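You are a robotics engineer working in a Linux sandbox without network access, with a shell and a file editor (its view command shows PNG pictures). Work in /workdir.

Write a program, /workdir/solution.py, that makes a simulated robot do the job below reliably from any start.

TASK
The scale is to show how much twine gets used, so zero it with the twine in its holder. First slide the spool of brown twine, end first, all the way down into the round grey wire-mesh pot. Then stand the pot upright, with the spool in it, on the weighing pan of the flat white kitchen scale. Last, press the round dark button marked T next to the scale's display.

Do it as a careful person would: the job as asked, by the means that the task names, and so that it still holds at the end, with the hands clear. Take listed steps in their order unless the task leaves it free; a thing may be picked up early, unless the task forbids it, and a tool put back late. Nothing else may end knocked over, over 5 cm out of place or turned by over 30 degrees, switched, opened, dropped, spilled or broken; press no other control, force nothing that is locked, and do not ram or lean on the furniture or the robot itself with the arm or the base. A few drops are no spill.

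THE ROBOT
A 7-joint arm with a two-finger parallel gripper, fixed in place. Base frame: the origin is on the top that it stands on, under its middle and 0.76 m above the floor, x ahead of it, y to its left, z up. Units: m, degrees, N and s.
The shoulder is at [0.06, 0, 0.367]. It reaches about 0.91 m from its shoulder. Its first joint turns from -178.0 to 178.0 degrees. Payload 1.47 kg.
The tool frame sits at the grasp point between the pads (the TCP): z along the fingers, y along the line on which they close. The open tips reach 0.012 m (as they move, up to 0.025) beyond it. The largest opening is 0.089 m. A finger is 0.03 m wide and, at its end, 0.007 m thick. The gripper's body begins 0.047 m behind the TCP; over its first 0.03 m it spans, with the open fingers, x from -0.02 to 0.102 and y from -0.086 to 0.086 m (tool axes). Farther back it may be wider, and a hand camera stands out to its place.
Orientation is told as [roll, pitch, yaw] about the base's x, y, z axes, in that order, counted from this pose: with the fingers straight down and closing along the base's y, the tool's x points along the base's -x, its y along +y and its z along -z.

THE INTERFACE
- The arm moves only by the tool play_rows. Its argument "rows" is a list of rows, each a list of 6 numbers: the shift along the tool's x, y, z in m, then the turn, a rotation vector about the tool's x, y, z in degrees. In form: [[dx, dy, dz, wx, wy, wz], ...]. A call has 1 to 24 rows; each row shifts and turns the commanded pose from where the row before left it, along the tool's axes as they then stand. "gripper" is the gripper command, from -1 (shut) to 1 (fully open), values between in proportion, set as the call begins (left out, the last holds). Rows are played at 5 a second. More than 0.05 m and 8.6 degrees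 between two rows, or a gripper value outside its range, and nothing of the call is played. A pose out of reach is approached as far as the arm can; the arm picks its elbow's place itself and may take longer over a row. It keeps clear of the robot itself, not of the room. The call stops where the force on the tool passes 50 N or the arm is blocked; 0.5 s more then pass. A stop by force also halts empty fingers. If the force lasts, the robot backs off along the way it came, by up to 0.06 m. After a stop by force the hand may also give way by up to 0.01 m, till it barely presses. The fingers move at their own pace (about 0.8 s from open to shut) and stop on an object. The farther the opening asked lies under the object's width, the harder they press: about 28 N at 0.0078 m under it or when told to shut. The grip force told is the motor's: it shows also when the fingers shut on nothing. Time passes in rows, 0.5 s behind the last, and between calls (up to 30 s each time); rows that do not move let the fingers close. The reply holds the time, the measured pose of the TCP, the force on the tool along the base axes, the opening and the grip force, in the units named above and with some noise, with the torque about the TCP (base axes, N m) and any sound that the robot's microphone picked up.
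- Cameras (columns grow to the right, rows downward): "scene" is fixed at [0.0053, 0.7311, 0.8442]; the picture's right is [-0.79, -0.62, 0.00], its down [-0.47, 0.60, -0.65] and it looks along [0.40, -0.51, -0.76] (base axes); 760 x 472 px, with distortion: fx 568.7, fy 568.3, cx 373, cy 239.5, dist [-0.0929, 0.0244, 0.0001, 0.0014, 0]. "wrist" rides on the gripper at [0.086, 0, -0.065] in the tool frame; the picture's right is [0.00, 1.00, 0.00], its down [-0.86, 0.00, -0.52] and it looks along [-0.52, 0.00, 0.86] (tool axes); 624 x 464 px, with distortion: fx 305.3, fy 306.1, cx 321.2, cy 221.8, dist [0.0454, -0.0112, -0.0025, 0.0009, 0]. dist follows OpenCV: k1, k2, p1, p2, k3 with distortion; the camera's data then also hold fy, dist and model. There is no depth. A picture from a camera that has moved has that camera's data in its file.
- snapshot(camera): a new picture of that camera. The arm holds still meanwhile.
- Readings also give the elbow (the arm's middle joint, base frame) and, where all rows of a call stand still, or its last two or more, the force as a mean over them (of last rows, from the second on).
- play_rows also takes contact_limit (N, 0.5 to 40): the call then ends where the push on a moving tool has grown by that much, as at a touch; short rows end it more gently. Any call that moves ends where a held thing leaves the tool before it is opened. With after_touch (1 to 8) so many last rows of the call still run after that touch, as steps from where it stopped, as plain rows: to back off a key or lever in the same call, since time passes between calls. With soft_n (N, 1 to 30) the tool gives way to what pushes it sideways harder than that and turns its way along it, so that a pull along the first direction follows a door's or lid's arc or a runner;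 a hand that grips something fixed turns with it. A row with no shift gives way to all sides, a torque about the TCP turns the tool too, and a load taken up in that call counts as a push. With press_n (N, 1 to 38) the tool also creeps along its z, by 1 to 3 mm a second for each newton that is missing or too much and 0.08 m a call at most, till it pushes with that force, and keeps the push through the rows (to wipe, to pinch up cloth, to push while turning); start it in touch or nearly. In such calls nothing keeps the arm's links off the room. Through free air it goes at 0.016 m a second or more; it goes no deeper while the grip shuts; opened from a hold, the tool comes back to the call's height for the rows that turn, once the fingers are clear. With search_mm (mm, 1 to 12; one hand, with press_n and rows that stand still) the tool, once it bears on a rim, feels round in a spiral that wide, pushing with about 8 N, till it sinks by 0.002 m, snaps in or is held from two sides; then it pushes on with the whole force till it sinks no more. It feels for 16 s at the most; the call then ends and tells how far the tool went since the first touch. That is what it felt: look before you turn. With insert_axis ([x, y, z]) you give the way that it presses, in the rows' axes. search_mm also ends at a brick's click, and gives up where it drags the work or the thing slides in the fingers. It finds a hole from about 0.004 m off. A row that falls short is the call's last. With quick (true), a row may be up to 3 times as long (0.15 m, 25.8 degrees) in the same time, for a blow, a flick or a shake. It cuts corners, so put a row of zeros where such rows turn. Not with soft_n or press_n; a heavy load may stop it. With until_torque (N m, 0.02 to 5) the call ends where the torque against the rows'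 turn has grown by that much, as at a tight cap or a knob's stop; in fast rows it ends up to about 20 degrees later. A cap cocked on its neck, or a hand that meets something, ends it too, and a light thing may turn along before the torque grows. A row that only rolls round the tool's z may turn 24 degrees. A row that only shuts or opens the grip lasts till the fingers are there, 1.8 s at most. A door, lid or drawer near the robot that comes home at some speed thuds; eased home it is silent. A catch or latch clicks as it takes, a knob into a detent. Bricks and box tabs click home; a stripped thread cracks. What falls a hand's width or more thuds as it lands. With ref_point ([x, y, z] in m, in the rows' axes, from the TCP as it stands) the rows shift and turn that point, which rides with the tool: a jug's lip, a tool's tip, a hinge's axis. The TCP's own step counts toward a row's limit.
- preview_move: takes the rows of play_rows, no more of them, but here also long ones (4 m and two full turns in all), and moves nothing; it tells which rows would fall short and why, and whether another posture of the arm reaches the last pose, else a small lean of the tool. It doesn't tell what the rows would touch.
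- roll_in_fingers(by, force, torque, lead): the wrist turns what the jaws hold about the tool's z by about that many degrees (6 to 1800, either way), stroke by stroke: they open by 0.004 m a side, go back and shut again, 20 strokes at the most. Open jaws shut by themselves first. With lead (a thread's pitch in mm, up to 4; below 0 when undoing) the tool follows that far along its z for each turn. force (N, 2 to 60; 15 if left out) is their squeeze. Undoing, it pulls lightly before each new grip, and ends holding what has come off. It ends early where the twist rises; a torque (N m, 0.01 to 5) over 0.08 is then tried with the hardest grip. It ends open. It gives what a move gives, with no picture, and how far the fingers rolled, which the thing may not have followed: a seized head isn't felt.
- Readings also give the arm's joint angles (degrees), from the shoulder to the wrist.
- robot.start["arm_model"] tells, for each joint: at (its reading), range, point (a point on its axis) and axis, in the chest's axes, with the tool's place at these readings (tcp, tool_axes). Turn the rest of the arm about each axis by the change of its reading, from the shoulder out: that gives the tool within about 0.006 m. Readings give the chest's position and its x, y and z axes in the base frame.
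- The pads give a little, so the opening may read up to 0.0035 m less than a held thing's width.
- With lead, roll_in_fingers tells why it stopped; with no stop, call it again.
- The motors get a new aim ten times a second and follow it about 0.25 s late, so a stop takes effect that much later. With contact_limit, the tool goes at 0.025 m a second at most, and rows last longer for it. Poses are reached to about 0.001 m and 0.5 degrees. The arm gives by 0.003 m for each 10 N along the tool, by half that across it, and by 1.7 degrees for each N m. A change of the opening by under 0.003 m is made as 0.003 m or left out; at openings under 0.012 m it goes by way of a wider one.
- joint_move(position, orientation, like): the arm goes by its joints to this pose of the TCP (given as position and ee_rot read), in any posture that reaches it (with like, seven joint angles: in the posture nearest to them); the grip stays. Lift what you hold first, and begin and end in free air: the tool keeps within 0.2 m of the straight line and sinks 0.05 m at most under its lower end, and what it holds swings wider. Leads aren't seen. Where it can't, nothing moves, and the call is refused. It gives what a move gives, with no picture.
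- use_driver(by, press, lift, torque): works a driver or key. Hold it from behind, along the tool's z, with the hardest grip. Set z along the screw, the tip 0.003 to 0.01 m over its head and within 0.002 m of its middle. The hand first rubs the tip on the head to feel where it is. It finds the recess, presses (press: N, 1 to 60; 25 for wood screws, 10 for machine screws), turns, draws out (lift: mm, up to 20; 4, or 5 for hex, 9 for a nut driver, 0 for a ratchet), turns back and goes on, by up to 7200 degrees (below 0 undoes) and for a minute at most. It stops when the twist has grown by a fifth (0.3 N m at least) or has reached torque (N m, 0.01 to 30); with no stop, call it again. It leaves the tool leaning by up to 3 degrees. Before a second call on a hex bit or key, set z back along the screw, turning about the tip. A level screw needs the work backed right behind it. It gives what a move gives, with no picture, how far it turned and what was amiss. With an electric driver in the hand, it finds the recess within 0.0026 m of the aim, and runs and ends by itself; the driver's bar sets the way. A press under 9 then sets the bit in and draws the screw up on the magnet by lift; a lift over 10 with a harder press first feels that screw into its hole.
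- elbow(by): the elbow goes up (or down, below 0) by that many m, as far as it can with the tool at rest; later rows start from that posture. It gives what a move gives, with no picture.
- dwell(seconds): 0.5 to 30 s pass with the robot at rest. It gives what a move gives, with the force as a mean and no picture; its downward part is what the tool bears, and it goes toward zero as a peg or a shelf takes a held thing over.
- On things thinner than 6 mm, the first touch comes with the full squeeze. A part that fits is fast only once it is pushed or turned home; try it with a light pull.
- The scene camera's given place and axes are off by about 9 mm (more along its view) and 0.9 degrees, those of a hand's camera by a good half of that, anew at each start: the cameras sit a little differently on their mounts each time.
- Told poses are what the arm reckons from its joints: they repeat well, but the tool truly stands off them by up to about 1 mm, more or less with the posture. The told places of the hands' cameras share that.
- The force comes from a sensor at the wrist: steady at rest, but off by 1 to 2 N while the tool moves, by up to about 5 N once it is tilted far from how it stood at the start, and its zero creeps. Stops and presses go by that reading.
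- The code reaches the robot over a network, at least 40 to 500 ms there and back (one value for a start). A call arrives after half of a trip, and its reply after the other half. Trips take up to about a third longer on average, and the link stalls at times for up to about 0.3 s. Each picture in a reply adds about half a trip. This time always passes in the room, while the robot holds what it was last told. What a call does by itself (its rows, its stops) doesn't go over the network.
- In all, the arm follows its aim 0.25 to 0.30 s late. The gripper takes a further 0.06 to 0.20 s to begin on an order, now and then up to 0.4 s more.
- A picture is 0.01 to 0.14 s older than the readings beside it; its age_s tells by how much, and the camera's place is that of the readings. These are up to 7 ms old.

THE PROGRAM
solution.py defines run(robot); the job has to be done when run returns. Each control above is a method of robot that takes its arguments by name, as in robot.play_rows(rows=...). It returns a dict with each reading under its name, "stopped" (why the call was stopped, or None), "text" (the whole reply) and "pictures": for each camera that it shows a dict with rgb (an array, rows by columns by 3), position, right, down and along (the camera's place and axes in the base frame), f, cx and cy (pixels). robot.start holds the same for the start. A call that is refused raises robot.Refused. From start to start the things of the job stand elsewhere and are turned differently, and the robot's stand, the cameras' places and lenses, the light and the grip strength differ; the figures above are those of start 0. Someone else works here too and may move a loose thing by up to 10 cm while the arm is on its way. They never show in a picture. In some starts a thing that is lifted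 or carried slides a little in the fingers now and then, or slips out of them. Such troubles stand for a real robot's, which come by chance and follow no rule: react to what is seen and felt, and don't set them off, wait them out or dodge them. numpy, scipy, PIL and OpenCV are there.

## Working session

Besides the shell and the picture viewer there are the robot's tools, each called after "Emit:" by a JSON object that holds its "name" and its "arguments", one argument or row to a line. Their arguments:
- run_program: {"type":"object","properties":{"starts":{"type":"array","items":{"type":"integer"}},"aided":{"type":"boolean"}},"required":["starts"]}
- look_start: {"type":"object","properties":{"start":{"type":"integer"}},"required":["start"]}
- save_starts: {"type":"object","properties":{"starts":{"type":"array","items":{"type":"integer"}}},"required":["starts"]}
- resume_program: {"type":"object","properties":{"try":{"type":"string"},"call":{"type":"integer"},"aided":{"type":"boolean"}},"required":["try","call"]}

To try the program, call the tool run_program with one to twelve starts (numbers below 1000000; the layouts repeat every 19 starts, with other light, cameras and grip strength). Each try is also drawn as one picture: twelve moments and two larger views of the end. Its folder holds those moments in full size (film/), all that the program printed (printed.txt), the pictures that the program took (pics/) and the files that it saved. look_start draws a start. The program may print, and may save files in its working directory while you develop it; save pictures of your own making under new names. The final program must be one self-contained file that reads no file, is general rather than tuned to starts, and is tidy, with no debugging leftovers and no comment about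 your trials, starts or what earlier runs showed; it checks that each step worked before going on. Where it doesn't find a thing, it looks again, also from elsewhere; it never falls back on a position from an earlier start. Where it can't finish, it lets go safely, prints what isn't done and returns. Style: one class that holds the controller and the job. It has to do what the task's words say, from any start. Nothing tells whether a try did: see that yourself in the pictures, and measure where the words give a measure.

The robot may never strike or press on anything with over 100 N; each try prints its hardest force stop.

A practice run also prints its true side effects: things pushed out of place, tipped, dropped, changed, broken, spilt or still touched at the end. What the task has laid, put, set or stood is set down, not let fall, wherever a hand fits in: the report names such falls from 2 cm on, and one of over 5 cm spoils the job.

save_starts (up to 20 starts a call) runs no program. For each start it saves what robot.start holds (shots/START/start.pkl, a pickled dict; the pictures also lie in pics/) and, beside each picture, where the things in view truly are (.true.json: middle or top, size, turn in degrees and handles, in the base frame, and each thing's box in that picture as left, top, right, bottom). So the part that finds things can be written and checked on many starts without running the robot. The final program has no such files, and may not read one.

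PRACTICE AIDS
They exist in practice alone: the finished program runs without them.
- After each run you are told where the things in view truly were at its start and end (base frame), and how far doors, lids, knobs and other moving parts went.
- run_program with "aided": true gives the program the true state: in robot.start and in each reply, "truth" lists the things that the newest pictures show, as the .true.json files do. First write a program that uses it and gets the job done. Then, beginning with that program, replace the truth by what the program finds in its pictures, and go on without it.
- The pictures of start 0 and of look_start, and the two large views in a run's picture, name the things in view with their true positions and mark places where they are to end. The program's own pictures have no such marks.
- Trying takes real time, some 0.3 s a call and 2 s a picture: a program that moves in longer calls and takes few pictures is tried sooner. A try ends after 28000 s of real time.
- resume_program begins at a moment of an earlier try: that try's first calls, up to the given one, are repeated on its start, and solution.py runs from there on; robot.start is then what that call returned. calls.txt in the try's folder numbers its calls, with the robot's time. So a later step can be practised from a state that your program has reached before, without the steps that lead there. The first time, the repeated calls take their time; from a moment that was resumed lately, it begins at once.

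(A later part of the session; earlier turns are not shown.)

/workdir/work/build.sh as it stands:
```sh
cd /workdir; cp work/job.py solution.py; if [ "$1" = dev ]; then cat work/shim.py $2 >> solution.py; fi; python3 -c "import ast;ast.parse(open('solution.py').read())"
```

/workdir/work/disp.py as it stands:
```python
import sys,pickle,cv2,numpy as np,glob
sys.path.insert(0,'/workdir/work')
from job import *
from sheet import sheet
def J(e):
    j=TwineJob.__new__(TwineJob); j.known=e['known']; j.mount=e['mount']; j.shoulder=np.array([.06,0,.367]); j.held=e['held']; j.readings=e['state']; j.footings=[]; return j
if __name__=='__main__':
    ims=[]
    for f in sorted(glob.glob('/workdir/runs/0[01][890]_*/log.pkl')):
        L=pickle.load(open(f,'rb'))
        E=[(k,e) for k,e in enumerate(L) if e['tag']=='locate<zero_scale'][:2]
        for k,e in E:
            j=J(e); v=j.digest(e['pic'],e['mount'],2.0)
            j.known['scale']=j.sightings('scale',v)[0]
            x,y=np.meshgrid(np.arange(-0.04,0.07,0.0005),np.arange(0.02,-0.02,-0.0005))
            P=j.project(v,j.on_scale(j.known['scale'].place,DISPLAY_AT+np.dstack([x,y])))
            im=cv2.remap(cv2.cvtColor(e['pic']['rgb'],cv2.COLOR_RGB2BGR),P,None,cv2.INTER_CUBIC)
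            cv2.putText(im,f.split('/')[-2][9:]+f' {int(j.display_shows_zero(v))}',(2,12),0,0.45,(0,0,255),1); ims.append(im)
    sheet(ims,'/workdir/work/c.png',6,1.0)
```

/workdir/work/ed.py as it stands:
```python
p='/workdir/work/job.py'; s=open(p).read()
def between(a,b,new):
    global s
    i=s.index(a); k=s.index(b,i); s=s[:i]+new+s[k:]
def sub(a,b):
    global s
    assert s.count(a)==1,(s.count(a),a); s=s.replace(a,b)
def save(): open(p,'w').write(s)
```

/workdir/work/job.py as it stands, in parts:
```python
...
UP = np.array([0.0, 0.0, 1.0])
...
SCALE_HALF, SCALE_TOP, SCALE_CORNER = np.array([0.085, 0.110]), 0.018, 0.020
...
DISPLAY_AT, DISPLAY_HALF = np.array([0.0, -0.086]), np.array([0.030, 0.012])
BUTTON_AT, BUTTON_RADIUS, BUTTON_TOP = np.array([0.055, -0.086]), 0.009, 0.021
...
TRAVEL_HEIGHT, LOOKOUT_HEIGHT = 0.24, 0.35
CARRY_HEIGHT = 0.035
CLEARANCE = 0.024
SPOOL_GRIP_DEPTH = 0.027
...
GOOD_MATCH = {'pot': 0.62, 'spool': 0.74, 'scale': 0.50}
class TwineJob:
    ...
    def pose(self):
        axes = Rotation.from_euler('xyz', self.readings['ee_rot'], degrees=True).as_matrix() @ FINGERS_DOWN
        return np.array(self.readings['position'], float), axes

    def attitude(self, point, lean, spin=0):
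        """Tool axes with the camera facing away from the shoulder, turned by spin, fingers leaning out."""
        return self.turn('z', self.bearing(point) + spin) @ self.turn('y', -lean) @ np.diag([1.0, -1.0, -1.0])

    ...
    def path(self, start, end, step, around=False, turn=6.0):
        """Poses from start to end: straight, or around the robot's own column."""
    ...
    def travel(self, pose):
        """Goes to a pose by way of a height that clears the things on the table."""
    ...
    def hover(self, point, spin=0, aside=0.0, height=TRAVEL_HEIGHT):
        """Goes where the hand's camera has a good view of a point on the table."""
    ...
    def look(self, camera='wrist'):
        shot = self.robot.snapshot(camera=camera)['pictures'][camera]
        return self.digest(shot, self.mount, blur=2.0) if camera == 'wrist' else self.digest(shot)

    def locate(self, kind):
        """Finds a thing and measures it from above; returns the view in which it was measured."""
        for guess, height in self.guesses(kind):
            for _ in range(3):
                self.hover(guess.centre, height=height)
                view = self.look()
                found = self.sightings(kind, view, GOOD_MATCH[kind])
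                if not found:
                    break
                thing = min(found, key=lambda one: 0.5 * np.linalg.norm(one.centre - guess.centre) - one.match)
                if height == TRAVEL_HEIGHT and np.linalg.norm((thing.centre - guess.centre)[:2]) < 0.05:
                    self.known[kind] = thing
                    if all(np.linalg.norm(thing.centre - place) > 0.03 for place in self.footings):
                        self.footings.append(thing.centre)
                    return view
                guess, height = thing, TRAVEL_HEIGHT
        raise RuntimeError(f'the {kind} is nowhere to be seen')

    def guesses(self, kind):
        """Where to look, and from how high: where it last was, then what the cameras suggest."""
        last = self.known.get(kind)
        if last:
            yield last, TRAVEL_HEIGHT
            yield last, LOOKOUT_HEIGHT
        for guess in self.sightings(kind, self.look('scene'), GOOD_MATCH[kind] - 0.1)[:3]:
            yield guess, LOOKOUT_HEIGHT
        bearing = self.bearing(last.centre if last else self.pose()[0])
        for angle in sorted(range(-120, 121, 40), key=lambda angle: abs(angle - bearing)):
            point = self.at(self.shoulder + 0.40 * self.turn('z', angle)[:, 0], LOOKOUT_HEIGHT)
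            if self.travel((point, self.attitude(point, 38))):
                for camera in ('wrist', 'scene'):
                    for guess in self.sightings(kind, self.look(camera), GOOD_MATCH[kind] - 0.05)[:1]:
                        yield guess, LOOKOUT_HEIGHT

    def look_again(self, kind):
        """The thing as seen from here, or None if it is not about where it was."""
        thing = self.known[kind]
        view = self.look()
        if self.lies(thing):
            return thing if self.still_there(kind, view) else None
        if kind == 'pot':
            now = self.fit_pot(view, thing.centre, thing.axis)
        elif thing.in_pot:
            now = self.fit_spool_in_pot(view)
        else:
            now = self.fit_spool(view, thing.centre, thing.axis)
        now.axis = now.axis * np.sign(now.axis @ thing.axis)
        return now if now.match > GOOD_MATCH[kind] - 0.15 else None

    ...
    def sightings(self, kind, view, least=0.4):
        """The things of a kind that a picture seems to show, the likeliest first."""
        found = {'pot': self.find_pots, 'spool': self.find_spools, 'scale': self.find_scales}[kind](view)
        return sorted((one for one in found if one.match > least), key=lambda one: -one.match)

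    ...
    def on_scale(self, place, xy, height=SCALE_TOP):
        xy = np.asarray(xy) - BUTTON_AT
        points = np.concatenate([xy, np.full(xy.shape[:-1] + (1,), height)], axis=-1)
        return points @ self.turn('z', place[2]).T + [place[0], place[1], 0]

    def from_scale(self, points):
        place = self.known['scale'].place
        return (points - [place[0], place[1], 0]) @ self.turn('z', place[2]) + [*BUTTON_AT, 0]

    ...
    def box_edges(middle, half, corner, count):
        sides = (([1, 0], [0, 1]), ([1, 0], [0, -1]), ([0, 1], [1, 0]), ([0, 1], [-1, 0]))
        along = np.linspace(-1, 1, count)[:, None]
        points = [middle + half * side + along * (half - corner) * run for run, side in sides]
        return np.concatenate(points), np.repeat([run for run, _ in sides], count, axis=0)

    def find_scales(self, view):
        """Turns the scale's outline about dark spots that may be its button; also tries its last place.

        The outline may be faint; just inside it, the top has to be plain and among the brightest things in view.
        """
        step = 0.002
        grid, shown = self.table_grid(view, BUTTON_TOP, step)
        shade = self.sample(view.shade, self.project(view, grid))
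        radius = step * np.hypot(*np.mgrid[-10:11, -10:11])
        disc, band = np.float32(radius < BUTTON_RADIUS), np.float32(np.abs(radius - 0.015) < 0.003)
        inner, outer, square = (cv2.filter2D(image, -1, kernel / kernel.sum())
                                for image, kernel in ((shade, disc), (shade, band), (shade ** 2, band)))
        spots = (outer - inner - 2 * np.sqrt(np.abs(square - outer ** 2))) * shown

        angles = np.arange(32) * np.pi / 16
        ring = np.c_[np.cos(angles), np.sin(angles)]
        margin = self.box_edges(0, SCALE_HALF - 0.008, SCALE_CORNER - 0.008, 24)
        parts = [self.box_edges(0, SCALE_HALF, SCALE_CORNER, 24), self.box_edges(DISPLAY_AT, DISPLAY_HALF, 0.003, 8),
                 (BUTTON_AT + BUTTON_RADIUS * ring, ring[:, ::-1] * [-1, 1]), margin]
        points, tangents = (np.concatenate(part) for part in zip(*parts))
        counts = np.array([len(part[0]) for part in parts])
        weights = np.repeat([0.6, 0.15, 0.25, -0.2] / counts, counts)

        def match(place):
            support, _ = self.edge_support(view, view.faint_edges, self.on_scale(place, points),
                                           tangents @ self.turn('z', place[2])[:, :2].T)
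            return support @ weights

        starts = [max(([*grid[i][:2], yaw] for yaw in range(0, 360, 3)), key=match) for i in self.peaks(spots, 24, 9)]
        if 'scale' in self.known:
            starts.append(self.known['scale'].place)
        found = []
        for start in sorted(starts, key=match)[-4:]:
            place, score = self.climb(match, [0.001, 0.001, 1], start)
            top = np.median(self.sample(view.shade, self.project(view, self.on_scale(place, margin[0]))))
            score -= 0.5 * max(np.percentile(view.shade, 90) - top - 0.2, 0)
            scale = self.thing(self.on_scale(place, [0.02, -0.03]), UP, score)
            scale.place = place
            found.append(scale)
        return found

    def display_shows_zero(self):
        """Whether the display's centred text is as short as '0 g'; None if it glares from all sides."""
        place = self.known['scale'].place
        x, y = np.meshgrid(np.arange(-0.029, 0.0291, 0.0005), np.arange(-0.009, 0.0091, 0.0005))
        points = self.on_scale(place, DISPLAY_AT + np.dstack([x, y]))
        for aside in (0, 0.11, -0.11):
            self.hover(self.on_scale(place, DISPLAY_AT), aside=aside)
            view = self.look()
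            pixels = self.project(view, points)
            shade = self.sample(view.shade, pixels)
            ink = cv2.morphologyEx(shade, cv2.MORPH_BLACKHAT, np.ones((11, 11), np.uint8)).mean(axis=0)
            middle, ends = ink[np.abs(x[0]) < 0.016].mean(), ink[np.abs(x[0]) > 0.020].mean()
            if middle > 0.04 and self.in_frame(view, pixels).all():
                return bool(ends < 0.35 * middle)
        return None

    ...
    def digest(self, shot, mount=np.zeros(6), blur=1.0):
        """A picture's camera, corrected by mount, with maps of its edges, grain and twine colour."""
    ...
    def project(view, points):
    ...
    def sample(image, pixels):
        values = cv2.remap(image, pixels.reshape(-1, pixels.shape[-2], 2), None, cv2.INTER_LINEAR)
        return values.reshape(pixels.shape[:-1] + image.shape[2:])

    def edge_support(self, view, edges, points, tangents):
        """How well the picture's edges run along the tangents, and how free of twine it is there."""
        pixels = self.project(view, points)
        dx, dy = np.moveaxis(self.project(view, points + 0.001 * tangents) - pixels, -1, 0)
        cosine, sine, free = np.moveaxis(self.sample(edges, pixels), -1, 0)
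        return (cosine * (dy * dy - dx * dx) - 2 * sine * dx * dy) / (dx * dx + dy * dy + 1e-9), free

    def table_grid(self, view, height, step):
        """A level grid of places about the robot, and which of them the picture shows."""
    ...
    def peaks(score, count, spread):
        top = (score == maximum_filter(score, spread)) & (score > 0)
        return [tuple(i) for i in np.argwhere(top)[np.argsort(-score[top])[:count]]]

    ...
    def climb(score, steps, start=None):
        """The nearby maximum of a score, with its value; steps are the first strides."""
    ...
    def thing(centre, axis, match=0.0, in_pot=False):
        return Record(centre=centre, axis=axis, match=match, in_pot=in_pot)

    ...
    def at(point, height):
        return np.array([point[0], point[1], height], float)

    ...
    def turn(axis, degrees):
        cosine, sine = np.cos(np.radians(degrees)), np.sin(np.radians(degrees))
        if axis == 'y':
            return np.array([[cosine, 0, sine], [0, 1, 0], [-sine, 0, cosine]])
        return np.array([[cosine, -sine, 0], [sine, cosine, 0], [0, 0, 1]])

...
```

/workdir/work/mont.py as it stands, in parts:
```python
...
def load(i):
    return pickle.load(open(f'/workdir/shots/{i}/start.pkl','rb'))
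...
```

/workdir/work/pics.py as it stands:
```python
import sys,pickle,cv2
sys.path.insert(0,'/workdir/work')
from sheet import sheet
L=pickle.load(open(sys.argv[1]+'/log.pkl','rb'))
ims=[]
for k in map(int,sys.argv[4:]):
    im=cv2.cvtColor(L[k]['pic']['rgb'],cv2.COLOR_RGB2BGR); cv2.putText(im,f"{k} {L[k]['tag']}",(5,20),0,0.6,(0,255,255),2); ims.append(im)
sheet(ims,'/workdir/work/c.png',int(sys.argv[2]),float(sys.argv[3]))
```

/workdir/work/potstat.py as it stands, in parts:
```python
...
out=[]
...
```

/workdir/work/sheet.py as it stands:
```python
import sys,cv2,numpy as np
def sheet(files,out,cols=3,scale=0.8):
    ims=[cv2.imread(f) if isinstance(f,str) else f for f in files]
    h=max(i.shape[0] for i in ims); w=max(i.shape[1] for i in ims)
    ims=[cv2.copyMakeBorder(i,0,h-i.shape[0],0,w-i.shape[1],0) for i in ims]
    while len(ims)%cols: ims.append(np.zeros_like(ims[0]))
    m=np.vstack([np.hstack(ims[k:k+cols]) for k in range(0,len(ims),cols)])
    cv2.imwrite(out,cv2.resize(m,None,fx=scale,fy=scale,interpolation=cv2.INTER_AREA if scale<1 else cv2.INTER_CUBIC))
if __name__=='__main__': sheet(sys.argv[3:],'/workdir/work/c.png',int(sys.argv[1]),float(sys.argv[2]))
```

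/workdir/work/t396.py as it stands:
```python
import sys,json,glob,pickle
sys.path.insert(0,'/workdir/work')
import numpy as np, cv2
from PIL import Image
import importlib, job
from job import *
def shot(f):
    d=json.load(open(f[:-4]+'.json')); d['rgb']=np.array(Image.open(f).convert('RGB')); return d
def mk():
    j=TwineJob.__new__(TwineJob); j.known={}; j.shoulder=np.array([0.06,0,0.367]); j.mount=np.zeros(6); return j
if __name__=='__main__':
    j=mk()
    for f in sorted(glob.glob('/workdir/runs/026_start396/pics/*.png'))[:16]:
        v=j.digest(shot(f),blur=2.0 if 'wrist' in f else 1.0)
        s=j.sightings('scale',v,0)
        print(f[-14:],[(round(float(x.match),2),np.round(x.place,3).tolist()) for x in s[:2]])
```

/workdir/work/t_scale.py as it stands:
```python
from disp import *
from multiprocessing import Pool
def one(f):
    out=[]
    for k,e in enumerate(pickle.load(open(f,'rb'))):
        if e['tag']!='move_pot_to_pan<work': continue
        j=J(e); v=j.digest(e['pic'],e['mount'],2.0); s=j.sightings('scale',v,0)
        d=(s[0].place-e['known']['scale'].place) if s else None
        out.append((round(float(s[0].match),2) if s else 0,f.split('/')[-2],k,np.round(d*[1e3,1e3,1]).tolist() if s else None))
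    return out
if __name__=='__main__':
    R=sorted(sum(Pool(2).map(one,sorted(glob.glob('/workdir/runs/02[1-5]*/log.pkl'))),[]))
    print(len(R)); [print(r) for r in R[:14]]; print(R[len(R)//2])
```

View /workdir/work/c.png

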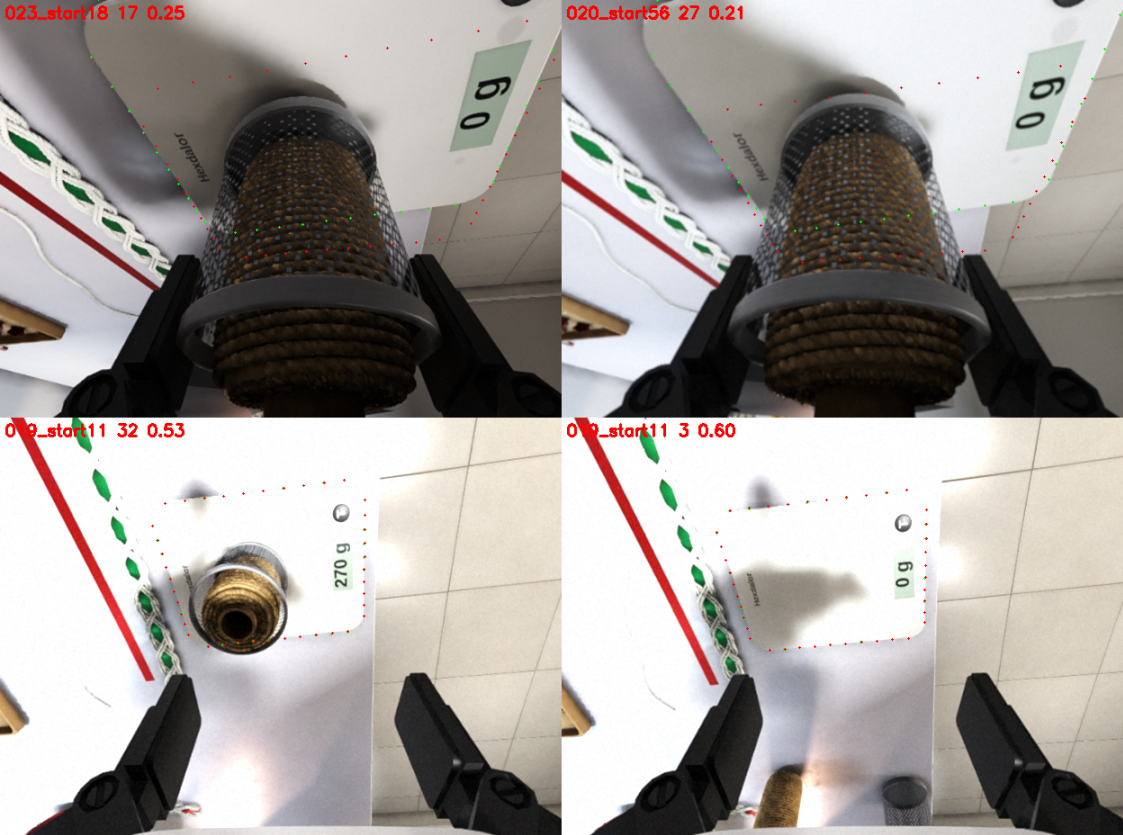

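```bash
cd /workdir/work; python3 - <<'E'
from ed import *
between('''    def find_scales(self, view):''','''    def display_shows_zero(self):''','''    def find_scales(self, view):
        """Turns the scale's outline about dark spots that may be its button; also tries its last place."""
        step = 0.002
        grid, shown = self.table_grid(view, BUTTON_TOP, step)
        shade = self.sample(view.shade, self.project(view, grid))
        radius = step * np.hypot(*np.mgrid[-10:11, -10:11])
        disc, band = np.float32(radius < BUTTON_RADIUS), np.float32(np.abs(radius - 0.015) < 0.003)
        inner, outer, square = (cv2.filter2D(image, -1, kernel / kernel.sum())
                                for image, kernel in ((shade, disc), (shade, band), (shade ** 2, band)))
        spots = (outer - inner - 2 * np.sqrt(np.abs(square - outer ** 2))) * shown

        angles = np.arange(32) * np.pi / 16
        ring = np.c_[np.cos(angles), np.sin(angles)]
        plain = self.box_edges(0, SCALE_HALF - 0.008, SCALE_CORNER - 0.008, 24)
        parts = [self.box_edges(0, SCALE_HALF, SCALE_CORNER, 24), self.box_edges(DISPLAY_AT, DISPLAY_HALF, 0.003, 8),
                 (BUTTON_AT + BUTTON_RADIUS * ring, ring[:, ::-1] * [-1, 1]), plain]
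        points, tangents = (np.concatenate(part) for part in zip(*parts))
        counts = np.array([len(part[0]) for part in parts])
        weights = np.repeat([0.6, 0.15, 0.25, -0.2] / counts, counts)

        def match(place):
            support, _ = self.edge_support(view, view.faint_edges, self.on_scale(place, points),
                                           tangents @ self.turn('z', place[2])[:, :2].T)
            return support @ weights

        starts = [max(([*grid[i][:2], yaw] for yaw in range(0, 360, 3)), key=match) for i in self.peaks(spots, 24, 9)]
        if 'scale' in self.known:
            starts.append(self.known['scale'].place)
        fits = [self.climb(match, [0.001, 0.001, 1], start) for start in sorted(starts, key=match)[-4:]]
        return [self.rate_scale(view, place, score, plain[0]) for place, score in fits]

    def rate_scale(self, view, place, score, spots):
        """A fit counts for less if these spots on its top are dim, and for more if they were seen there before."""
        scale = self.thing(self.on_scale(place, [0.02, -0.03]), UP, score)
        scale.place = place
        points = self.on_scale(place, spots)
        dimness = np.percentile(view.shade, 90) - np.median(self.sample(view.shade, self.project(view, points)))
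        scale.match -= 0.5 * max(dimness - 0.2, 0)
        if 'scale' in self.known and np.abs(self.from_scale(points)[:, :2] - spots).max() < 0.025:
            scale.match += 0.1
        return scale

''')
sub('''        for guess, height in self.guesses(kind):
            for _ in range(3):
                self.hover(guess.centre, height=height)''','''        for guess, height, aside in self.guesses(kind):
            for _ in range(3):
                self.hover(guess.centre, aside=aside, height=height)''')
between('''    def guesses(self, kind):''','''    def look_again(''','''    def guesses(self, kind):
        """Where to look, from how high and how far aside: where it last was, then what the cameras suggest."""
        last = self.known.get(kind)
        for aside in SIDE_STEPS:
            if last:
                yield last, TRAVEL_HEIGHT, aside
                yield last, LOOKOUT_HEIGHT, aside
            for guess in self.sightings(kind, self.look('scene'), GOOD_MATCH[kind] - 0.1)[:3]:
                yield guess, LOOKOUT_HEIGHT, aside
        bearing = self.bearing(last.centre if last else self.pose()[0])
        for angle in sorted(range(-120, 121, 40), key=lambda angle: abs(angle - bearing)):
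            point = self.at(self.shoulder + 0.40 * self.turn('z', angle)[:, 0], LOOKOUT_HEIGHT)
            if self.travel((point, self.attitude(point, 38))):
                seen = [self.sightings(kind, self.look(camera), GOOD_MATCH[kind] - 0.05)[:1] for camera in CAMERAS]
                for guess, aside in product(sum(seen, []), SIDE_STEPS):
                    yield guess, LOOKOUT_HEIGHT, aside

''')
sub('''        for aside in (0, 0.11, -0.11):
            self.hover(self.on_scale''','''        for aside in SIDE_STEPS:
            self.hover(self.on_scale''')
sub('''CARRY_HEIGHT = 0.035
''','''SIDE_STEPS = (0.0, 0.11, -0.11)
CARRY_HEIGHT = 0.035
''')
sub('''                seen = [self.sightings(kind, self.look(camera), GOOD_MATCH[kind] - 0.05)[:1] for camera in CAMERAS]
                for guess, aside in product(sum(seen, []), SIDE_STEPS):
                    yield guess, LOOKOUT_HEIGHT, aside
''','''                for view in (self.look(), self.look('scene')):
                    for guess, aside in product(self.sightings(kind, view, GOOD_MATCH[kind] - 0.05)[:1], SIDE_STEPS):
                        yield guess, LOOKOUT_HEIGHT, aside
''')
save()
E
awk 'length>120' job.py; cat > t_sc7.py <<'E'
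from disp import *
from multiprocessing import Pool
import t396,json
cv2.setNumThreads(1)
def one(f):
    j=t396.mk(); v=j.digest(t396.shot(f)); s=j.sightings('scale',v,-1)
    tf=f[:-4]+'.true.json'
    T={t['name']:t for t in json.load(open(tf))['things']}
    b=T.get('kitchen scale tare button')
    if b is None: return f.split('/')[-3],None,round(float(s[0].match),2)
    c=np.array(b['centre'][:2]); t=[x for x in s if np.linalg.norm(x.place[:2]-c)<0.03]; fa=[x for x in s if np.linalg.norm(x.place[:2]-c)>=0.03]
    return f.split('/')[-3],round(float(t[0].match),2) if t else 0,round(float(fa[0].match),2) if fa else 0
if __name__=='__main__':
    R=Pool(2).map(one,sorted(glob.glob('/workdir/shots/*/pics/000_scene.png')))
    print(sorted(R,key=lambda r:r[1] or 0)[:16]); print(sorted(R,key=lambda r:-r[2])[:8])
E
python3 t_sc7.py; python3 t_scale.py
```

```text
[('23', 0, 0.82), ('39', 0, 0.6), ('56', 0, 0.68), ('37', 0.47, 0.64), ('18', 0.6, 0.41), ('30', 0.64, 0.44), ('52', 0.64, 0.37), ('42', 0.65, 0.4), ('29', 0.67, 0.5), ('26', 0.69, 0.4), ('4', 0.69, 0.43), ('50', 0.69, 0.42), ('13', 0.71, 0.49), ('35', 0.71, 0.44), ('1', 0.72, 0.5), ('31', 0.72, 0.38)]
[('23', 0, 0.82), ('56', 0, 0.68), ('37', 0.47, 0.64), ('39', 0, 0.6), ('15', 0.82, 0.53), ('1', 0.72, 0.5), ('29', 0.67, 0.5), ('13', 0.71, 0.49)]
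33
(0.34, '023_start18', 17, [-0.0, -2.0, -0.0])
(0.73, '024_start194', 12, [0.0, -1.0, 0.0])
(0.76, '021_start1', 29, [0.0, -0.0, 1.0])
(0.76, '022_start9', 21, [1.0, -0.0, 0.0])
(0.77, '021_start14', 12, [1.0, 1.0, 1.0])
(0.77, '025_start9', 16, [1.0, -0.0, 0.0])
(0.78, '021_start14', 29, [0.0, -0.0, -0.0])
(0.78, '024_start202', 12, [2.0, -1.0, 0.0])
(0.8, '024_start199', 12, [2.0, -0.0, 0.0])
(0.8, '024_start200', 18, [0.0, -0.0, 0.0])
(0.81, '021_start8', 30, [0.0, -0.0, 0.0])
(0.81, '022_start17', 35, [1.0, -1.0, 0.0])
(0.81, '022_start8', 29, [-0.0, -0.0, 0.0])
(0.82, '021_start12', 28, [1.0, -1.0, -1.0])
(0.83, '021_start8', 12, [1.0, -1.0, -0.0])
```

```bash
cd /workdir/work; python3 - <<'E'
from disp import *
import t396,json
for n in (23,39,56,37):
    f=f'/workdir/shots/{n}/pics/000_scene.png'
    j=t396.mk(); v=j.digest(t396.shot(f)); s=j.sightings('scale',v,-1)
    T={t['name']:t for t in json.load(open(f[:-4]+'.true.json'))['things']}
    print(n,T['kitchen scale tare button']['centre'],[(round(float(x.match),2),np.round(x.place,3).tolist()) for x in s[:3]])
E
cp job.py job_v6.py; bash build.sh dev
```

```text
23 [0.9, -0.086, 0.019] [(0.82, [0.917, -0.061, 0.78]), (0.49, [0.87, -0.063, 5.642]), (0.39, [0.813, 0.172, 176.16])]
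39 [0.478, -0.599, 0.019] [(0.6, [0.448, -0.617, 321.062]), (0.45, [0.391, -0.228, 135.344]), (0.39, [0.415, -0.587, 317.222])]
56 [0.523, 0.192, 0.019] [(0.68, [0.516, 0.23, 45.384]), (0.34, [0.41, 0.52, 44.761]), (0.21, [-0.037, 0.52, 75.649])]
37 [0.523, 0.192, 0.019] [(0.64, [0.528, 0.227, 45.129]), (0.47, [0.496, 0.191, 40.45]), (0.37, [-0.393, -0.035, 219.284])]
```

Emit:
{"name": "run_program", "arguments": {
  "starts": [396,11]
}}

```text
start 396: the program ran to its end; ended at 209 s after 116 calls; force stops 0; side effects: none; picture: runs/027_start396/film.png
truly, at the start (base frame, m): cord spool middle [0.021, 0.567, 0.056], turned -1.0 degrees; pen pot middle [0.064, 0.284, 0.049], turned -20.0 degrees; kitchen scale pan top [-0.018, 0.735, 0.018], turned 90.0 degrees; kitchen scale tare button middle [0.086, 0.79, 0.019], slid to -0.0 (shut 0.0, open 0.002)
truly, at the end (base frame, m): cord spool middle [-0.019, 0.73, 0.078], turned -29.0 degrees; pen pot middle [-0.018, 0.733, 0.067], turned -39.0 degrees; kitchen scale tare button middle [0.086, 0.79, 0.019], slid to -0.0 (shut 0.0, open 0.002); kitchen scale middle [0.0, 0.735, 0.009], turned 90.0 degrees; green and white spare braid middle [-0.155, 0.605, 0.003], its own corners [[-0.141, 0.855, 0.003], [-0.169, 0.855, 0.003], [-0.169, 0.355, 0.003], [-0.141, 0.355, 0.003]], 100% lying open; length of red ribbon middle [-0.204, 0.62, 0.0], its own corners [[-0.21, 0.82, 0.0], [-0.223, 0.819, 0.0], [-0.199, 0.42, 0.0], [-0.185, 0.421, 0.0]], 100% lying open; length of white cord middle [-0.27, 0.598, 0.002]; clothes peg middle [-0.358, 0.583, 0.005], turned -130.0 degrees; peg jaw middle [-0.366, 0.584, 0.005], turned to -0.0 degrees (shut 0.0, open 14.0)
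truly, parts that move: kitchen scale tare button slides from 0 (shut) to 2 (open) mm: -0 at the start, -0 to -0 on the way, -0 at the end; loaded glue stick slides from 0 (shut) to 100 (open) mm: 0 at the start, 0 to 0 on the way, 0 at the end; peg jaw turns from 0 (shut) to 14 (open) degrees: -0 at the start, -0 to -0 on the way, -0 at the end
Done: the spool is in the pot, the pot is on the pan, and the scale is zeroed.

start 11: the program ran to its end; ended at 152 s after 69 calls; force stops 0; side effects: none; picture: runs/027_start11/film.png
truly, at the start (base frame, m): cord spool middle [0.343, -0.159, 0.056], turned 158.0 degrees; pen pot middle [0.155, -0.264, 0.049], turned 100.0 degrees; kitchen scale pan top [0.519, -0.493, 0.018], turned -45.0 degrees; kitchen scale tare button middle [0.484, -0.605, 0.019], slid to -0.0 (shut 0.0, open 0.002)
truly, at the end (base frame, m): cord spool middle [0.516, -0.495, 0.078], turned 140.0 degrees; pen pot middle [0.516, -0.492, 0.067], turned 122.0 degrees; kitchen scale pan top [0.519, -0.493, 0.018], turned -45.0 degrees; kitchen scale tare button middle [0.484, -0.605, 0.019], slid to -0.0 (shut 0.0, open 0.002); kitchen scale middle [0.506, -0.505, 0.009], turned -45.0 degrees; green and white spare braid middle [0.644, -0.424, 0.003], its own corners [[0.811, -0.611, 0.003], [0.83, -0.591, 0.003], [0.477, -0.237, 0.003], [0.457, -0.257, 0.003]], 100% lying open; length of red ribbon middle [0.689, -0.4, 0.0], its own corners [[0.834, -0.537, 0.0], [0.843, -0.527, 0.0], [0.543, -0.263, 0.0], [0.535, -0.272, 0.0]], 100% lying open; length of white cord middle [0.72, -0.338, 0.002]; clothes peg middle [0.772, -0.265, 0.005], turned 95.0 degrees
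truly, parts that move: kitchen scale tare button slides from 0 (shut) to 2 (open) mm: -0 at the start, -0 to 1.3 on the way, -0 at the end; loaded glue stick slides from 0 (shut) to 100 (open) mm: 0 at the start, 0 to 0 on the way, 0 at the end; feed collar slides from 0 (shut) to 6 (open) mm: -0 at the start, -0 to -0 on the way, -0 at the end; glue gun switch slides from 0 (shut) to 7 (open) mm: 7 at the start, 7 to 7 on the way, 7 at the end; glue gun trigger turns from 0 (shut) to 22 (open) degrees: -0 at the start, -0 to -0 on the way, -0 at the end; wire stand turns from 0 (shut) to 70 (open) degrees: -0 at the start, -0 to -0 on the way, -0 at the end
Done: the spool is in the pot, the pot is on the pan, and the scale is zeroed.
```

```bash
cd /workdir; python3 work/ev.py runs/027_*; grep -v '^    #' runs/027_start396/out.txt | cut -c1-150; ls runs/026_start381/film | tr '\n' ' '; cat > work/ends.py <<'E'
import sys,glob,cv2,numpy as np,os
sys.path.insert(0,'/workdir/work')
from sheet import sheet
ims=[]
for d in sys.argv[1:]:
    fs=sorted(glob.glob(d+'/pics/*_wrist.png'))
    im=cv2.imread(fs[-1])[:330,110:520].copy()
    cv2.putText(im,os.path.basename(d),(5,20),0,0.6,(0,0,255),2); ims.append(im)
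sheet(ims,'/workdir/work/c.png',4,1.0)
E
python3 work/ends.py runs/026_* runs/027_*
```

```text
027_start11 P cal W P S plan0/0,0 st0.98 held past.73 slideT P in.85 plan0/0,0 st0.56 down P in.81 W click v displT P in.81
027_start396 P cal W P S plan0/-4,0 st0.98 SLIP pickF P S plan0/-4,0 pickF P S(z0.95) plan0/-4,0 again(z0.95) st0.98 held past.76 slideT P in.83 plan5/-30,0 st0.61 SLIP carryF P in.85 plan5/28,0 st0.55 down P in.84 W click v displT P in.82
locate pot [0.066 0.284 0.049] ax [0. 0. 1.] m 0.84  (1s)
calibrate (array([-3.2,  0.8, -1.2]), array([-0.01, -0.02, -0.14]), 'pot [0.063 0.283 0.049] ax [0. 0. 1.] m 0.84 ') (3s)
locate scale [0.085 0.788] ax [0. 0. 1.] m 0.83  (1s)
locate pot [0.063 0.283 0.049] ax [0. 0. 1.] m 0.85  (1s)
fit_spool_in_pot - (0s)
spool_is_seated False (0s)
locate spool [0.019 0.565 0.056] ax [0. 0. 1.] m 0.94  (0s)
plan_pick ('spool', ('lean', 0, 'spins', -4, 0)) (0s)
look_again spool [0.019 0.566 0.056] ax [0. 0. 1.] m 0.95  (0s)
still_there (True, 0.98) (0s)
note_slip None (0s)
pick False (1s)
locate pot [0.062 0.283 0.049] ax [0. 0. 1.] m 0.86  (1s)
fit_spool_in_pot - (0s)
spool_is_seated False (0s)
locate spool [0.02  0.565 0.056] ax [0. 0. 1.] m 0.92  (0s)
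plan_pick ('spool', ('lean', 0, 'spins', -4, 0)) (0s)
look_again spool [0.02  0.565 0.056] ax [0. 0. 1.] m 0.95  (0s)
pick False (1s)
locate pot [0.064 0.283 0.049] ax [0. 0. 1.] m 0.86  (1s)
fit_spool_in_pot - (0s)
spool_is_seated False (0s)
locate spool [-0.037  0.577  0.058] ax [-0.28  0.13  0.95] m 0.92  (1s)
plan_pick ('spool', ('lean', 0, 'spins', -4, 0)) (0s)
look_again spool [-0.037  0.577  0.058] ax [-0.3   0.12  0.95] m 0.94  (0s)
still_there (True, 0.98) (0s)
pick True (1s)
carry True (0s)
measure_held_spool spool [0.063 0.285 0.179] ax [-0.    0.03  1.  ] m 0.00  (0s)
find_pot_past_spool pot [0.062 0.284 0.049] ax [0. 0. 1.] m 0.76  (0s)
slide_in True (0s)
locate pot [0.061 0.281 0.049] ax [0. 0. 1.] m 0.78  (1s)
fit_spool_in_pot spool [0.063 0.28  0.061] ax [0. 0. 1.] m 0.83  (0s)
spool_is_seated True (0s)
plan_pick ('pot', ('lean', 5, 'spins', -30, 0)) (0s)
look_again pot [0.061 0.283 0.049] ax [0. 0. 1.] m 0.83  (0s)
still_there (np.True_, 0.61) (0s)
pick True (1s)
note_slip None (0s)
carry False (0s)
set_aside False (0s)
locate pot [0.051 0.282 0.049] ax [0. 0. 1.] m 0.82  (1s)
fit_spool_in_pot spool [0.052 0.277 0.061] ax [0. 0. 1.] m 0.85  (0s)
spool_is_seated True (0s)
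plan_pick ('pot', ('lean', 5, 'spins', 28, 0)) (0s)
look_again pot [0.051 0.282 0.049] ax [0. 0. 1.] m 0.80  (0s)
still_there (np.True_, 0.55) (0s)
pick True (1s)
carry True (0s)
set_down True (0s)
locate pot [-0.022  0.731  0.067] ax [0. 0. 1.] m 0.80  (1s)
fit_spool_in_pot spool [-0.021  0.727  0.078] ax [0. 0. 1.] m 0.84  (0s)
spool_is_seated True (0s)
locate scale [0.086 0.787] ax [0. 0. 1.] m 0.80  (0s)
press_button True (0s)
display_shows_zero True (0s)
locate pot [-0.021  0.73   0.067] ax [0. 0. 1.] m 0.82  (1s)
fit_spool_in_pot spool [-0.021  0.727  0.078] ax [0. 0. 1.] m 0.82  (0s)
spool_is_seated True (0s)
00_0s.png 01_15s.png 02_31s.png 03_41s.png 04_52s.png 05_68s.png 06_80s.png 07_93s.png 08_103s.png 09_116s.png 10_134s.png 11_147s.png 
```

View /workdir/work/c.png

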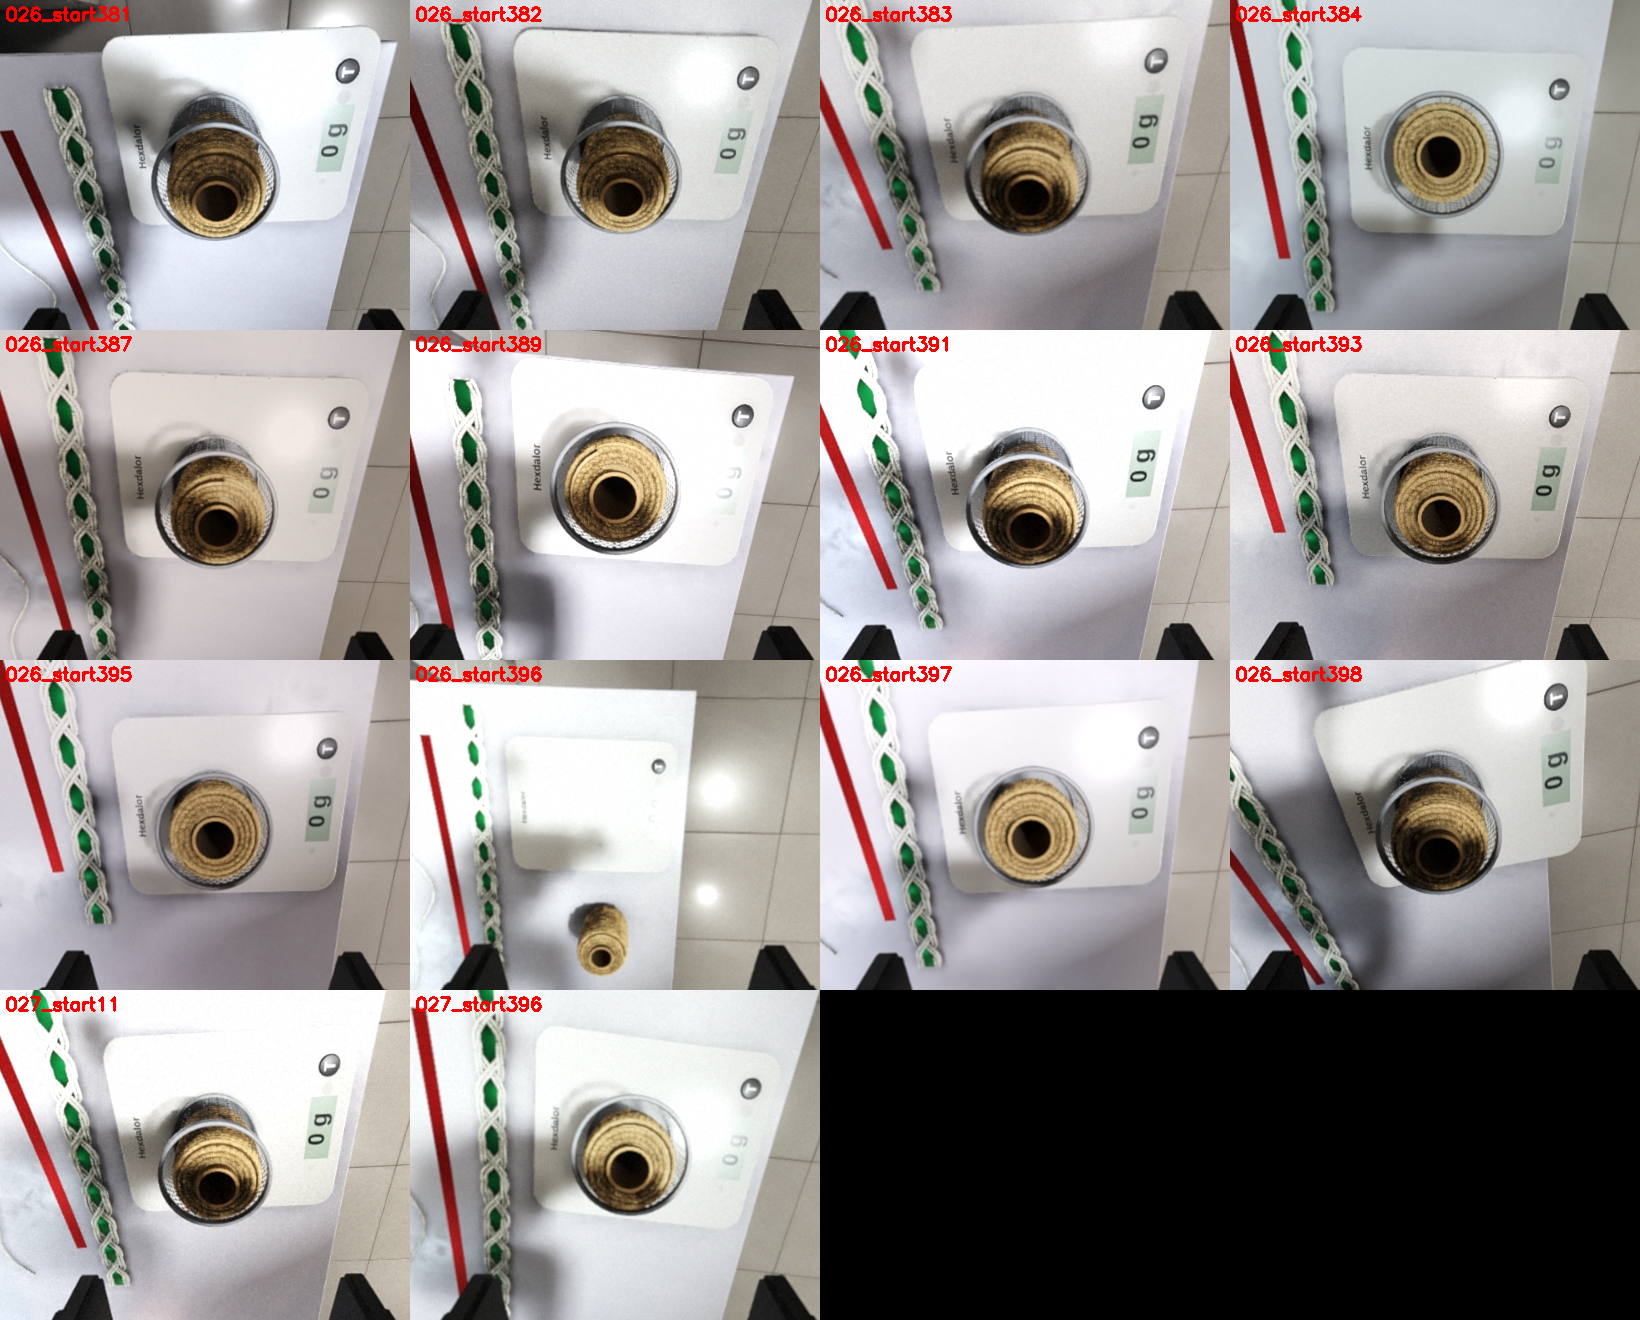

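```bash
cd /workdir; awk '/note_slip/{c++} c==1' runs/027_start396/out.txt | head -32 | cut -c1-220; python3 work/pics.py runs/027_start396 3 0.8 9 10 11 12 13 14
```

```text
note_slip None (0s)
pick False (1s)
    #31 play_ 59.0 [0.0187, 0.5649, 0.2395] [-0.1, 0.2, -89.7] F [-0.1, 0.3, -0.2] w 0.0888 0.1 q [93, 23, 2, 101, -1, 55, 4]  
    #32 play_ 61.5 [0.0627, 0.2828, 0.239] [0.2, -0.1, -90.7] F [0.2, 0.6, -0.1] w 0.0888 0.1 q [90, -31, -1, 161, -1, 50, 1]  
    #33 pic 8 wrist locate<work
locate pot [0.062 0.283 0.049] ax [0. 0. 1.] m 0.86  (1s)
fit_spool_in_pot - (0s)
spool_is_seated False (0s)
    #34 play_ 65.3 [0.0184, 0.566, 0.2401] [0.0, -0.1, -85.9] F [0.6, 0.1, 0.0] w 0.0888 0.2 q [94, 24, 1, 101, 0, 56, 0]  
    #35 pic 9 wrist locate<fill_pot
locate spool [0.02  0.565 0.056] ax [0. 0. 1.] m 0.92  (0s)
plan_pick ('spool', ('lean', 0, 'spins', -4, 0)) (0s)
    #37 play_ 67.7 [0.0194, 0.5651, 0.2397] [-0.1, -0.1, -90.0] F [0.1, -0.1, 0.1] w 0.0888 0.0 q [94, 23, 0, 101, 0, 56, 4]  
    #38 play_ 71.0 [0.0203, 0.5651, 0.1743] [-0.1, -0.1, -89.9] F [0.0, 0.6, 0.3] w 0.0888 0.1 q [93, 29, 1, 104, 0, 47, 4]  
    #39 pic 10 wrist look_again<pick
look_again spool [0.02  0.565 0.056] ax [0. 0. 1.] m 0.95  (0s)
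    #40 play_ 72.4 [0.0203, 0.5651, 0.1745] [0.0, -0.1, -89.9] F [0.1, 0.5, 0.4] w 0.0888 0.1 q [93, 29, 1, 104, 0, 47, 4]  
    #41 play_ 75.4 [0.02, 0.5658, 0.1265] [-0.1, -0.1, -89.9] F [0.0, 0.2, 0.4] w 0.0888 0.1 q [93, 34, 1, 105, -1, 41, 4] stopped in row 12: the force on the tool changed by as much  
    #42 play_ 77.4 [0.0196, 0.5655, 0.1966] [-0.1, 0.0, -89.9] F [0.1, 0.2, -0.1] w 0.0888 0.1 q [92, 27, 2, 103, -1, 50, 5]  
pick False (1s)
    #43 play_ 78.6 [0.0207, 0.5651, 0.2403] [-0.1, -0.1, -89.9] F [0.1, 0.5, -0.5] w 0.0888 0.0 q [92, 23, 3, 101, -1, 56, 5]  
    #44 play_ 81.1 [0.0624, 0.2829, 0.2405] [0.0, 0.2, -90.4] F [0.1, 0.7, 0.2] w 0.0888 0.0 q [90, -31, 0, 161, 0, 50, 0]  
    #45 pic 11 wrist locate<work
locate pot [0.064 0.283 0.049] ax [0. 0. 1.] m 0.86  (1s)
fit_spool_in_pot - (0s)
spool_is_seated False (0s)
    #46 play_ 84.7 [0.0191, 0.5656, 0.2406] [0.0, 0.0, -86.2] F [-0.2, 0.3, 0.7] w 0.0888 0.1 q [93, 23, 2, 101, -1, 56, 1]  
    #47 pic 12 wrist locate<fill_pot
    #48 play_ 86.5 [-0.0371, 0.5771, 0.2409] [0.0, 0.0, -80.5] F [-0.1, 0.4, 0.1] w 0.0888 0.0 q [96, 27, 5, 96, -2, 58, 2]  
    #49 pic 13 wrist locate<fill_pot
locate spool [-0.037  0.577  0.058] ax [-0.28  0.13  0.95] m 0.92  (1s)
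plan_pick ('spool', ('lean', 0, 'spins', -4, 0)) (0s)
```

View /workdir/work/c.png

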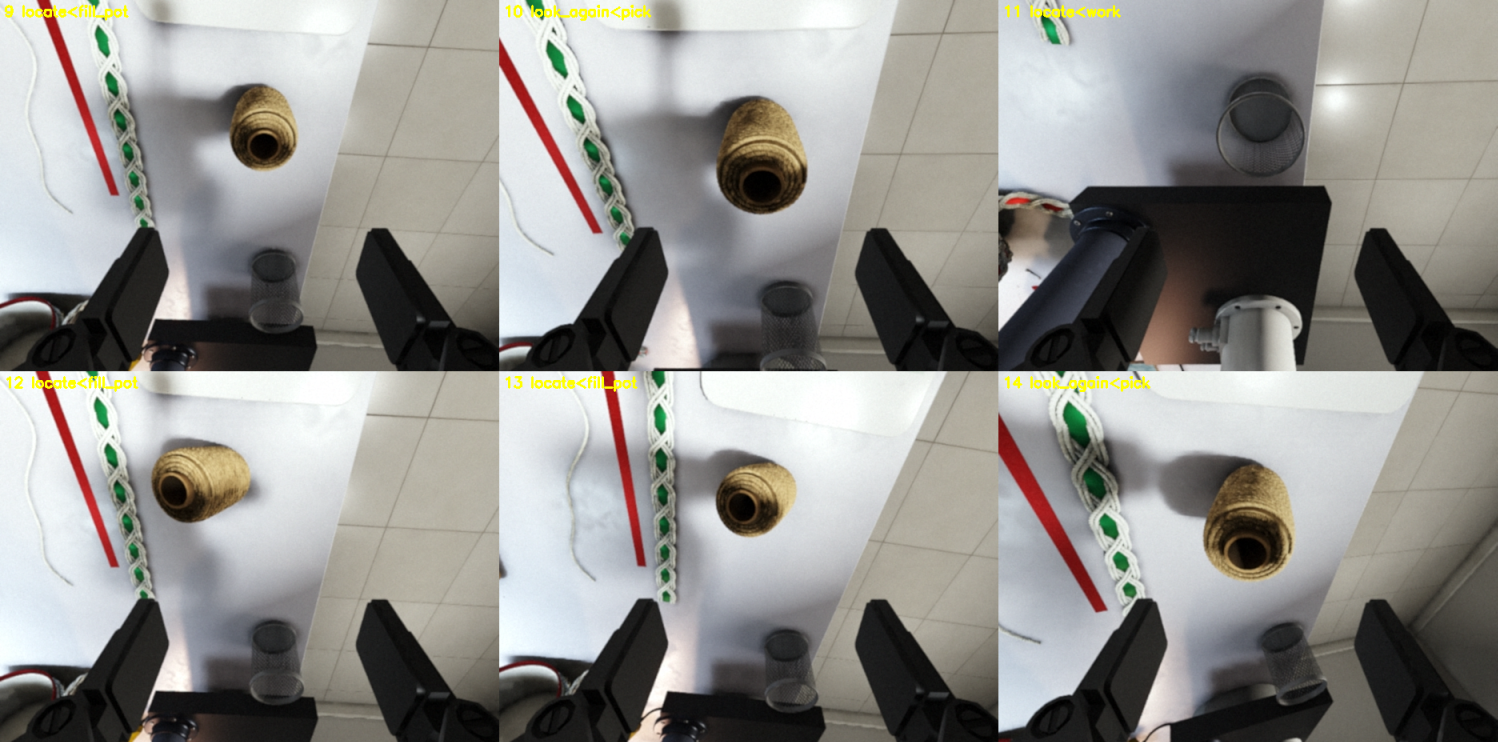

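```bash
cd /workdir; python3 - <<'E'
import glob,re,numpy as np,collections
V=collections.defaultdict(list)
for f in sorted(glob.glob('runs/0[2]*/out.txt')+glob.glob('runs/01[6-9]*/out.txt')):
    r=f.split('/')[1]
    for l in open(f):
        m=re.match(r'(locate|look_again|find_pot_past_spool|fit_spool_in_pot) (\w+) .*ax \[(.*?)\] m ([\d.]+)',l)
        if m:
            z=float(m[3].split()[2]); V[m[1],m[2],'up' if z>0.9 else 'lying'].append((float(m[4]),r))
        m=re.match(r'still_there \((?:np\.)?(\w+?)_?, ([\d.]+)',l)
        if m: V['still',m[1],''].append((float(m[2]),r))
for k,v in sorted(V.items()):
    v.sort(); print(k,len(v),'med',v[len(v)//2][0],[(a,b[:3]+':'+b[9:]) for a,b in v[:7]])
E
```

```text
('find_pot_past_spool', 'pot', 'lying') 1 med 0.67 [(0.67, '018:11')]
('find_pot_past_spool', 'pot', 'up') 58 med 0.78 [(0.64, '019:10'), (0.64, '021:14'), (0.68, '019:10'), (0.68, '021:12'), (0.68, '022:2'), (0.72, '021:8'), (0.72, '025:9')]
('fit_spool_in_pot', 'spool', 'lying') 10 med 0.32 [(0.2, '021:1'), (0.27, '025:13'), (0.27, '025:13'), (0.29, '024:197'), (0.29, '025:13'), (0.32, '024:203'), (0.66, '022:5')]
('fit_spool_in_pot', 'spool', 'up') 181 med 0.87 [(0.51, '020:8'), (0.56, '020:3'), (0.8, '019:16'), (0.8, '024:200'), (0.81, '022:6'), (0.81, '024:201'), (0.81, '024:201')]
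('locate', 'pot', 'lying') 113 med 0.73 [(0.63, '021:3'), (0.63, '022:5'), (0.64, '020:1'), (0.64, '021:17'), (0.64, '021:17'), (0.65, '019:10'), (0.65, '020:1')]
('locate', 'pot', 'up') 372 med 0.85 [(0.62, '022:5'), (0.63, '018:4'), (0.64, '018:11'), (0.67, '022:9'), (0.69, '018:4'), (0.72, '019:10'), (0.72, '024:194')]
('locate', 'scale', 'up') 108 med 0.69 [(0.53, '019:11'), (0.54, '018:16'), (0.54, '019:16'), (0.54, '024:202'), (0.55, '016:9'), (0.55, '017:10'), (0.55, '022:9')]
('locate', 'spool', 'lying') 27 med 0.95 [(0.94, '016:14'), (0.94, '016:14'), (0.94, '016:14'), (0.94, '016:14'), (0.94, '016:7'), (0.94, '020:15'), (0.95, '016:18')]
('locate', 'spool', 'up') 102 med 0.96 [(0.92, '027:396'), (0.92, '027:396'), (0.93, '017:11'), (0.93, '019:11'), (0.93, '019:11'), (0.93, '020:56'), (0.94, '016:2')]
('look_again', 'pot', 'lying') 61 med 0.72 [(0.63, '021:3'), (0.64, '020:1'), (0.64, '021:17'), (0.65, '019:10'), (0.65, '021:17'), (0.65, '021:17'), (0.66, '021:17')]
('look_again', 'pot', 'up') 81 med 0.83 [(0.64, '023:18'), (0.65, '020:56'), (0.66, '016:18'), (0.75, '022:17'), (0.77, '019:16'), (0.78, '017:11'), (0.78, '021:12')]
('look_again', 'spool', 'lying') 40 med 0.95 [(0.66, '022:5'), (0.68, '022:9'), (0.68, '023:14'), (0.69, '023:14'), (0.77, '023:14'), (0.77, '023:14'), (0.78, '023:14')]
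('look_again', 'spool', 'up') 101 med 0.96 [(0.79, '023:14'), (0.8, '023:14'), (0.81, '022:6'), (0.81, '023:14'), (0.82, '023:18'), (0.84, '023:8'), (0.89, '020:56')]
('still', 'False', '') 21 med 0.19 [(0.0, '018:4'), (0.0, '024:190'), (0.01, '020:3'), (0.04, '023:5'), (0.06, '020:1'), (0.11, '020:1'), (0.11, '020:1')]
('still', 'True', '') 300 med 0.8 [(0.07, '021:17'), (0.08, '021:17'), (0.08, '021:17'), (0.09, '021:17'), (0.09, '021:17'), (0.1, '021:17'), (0.1, '021:17')]
```

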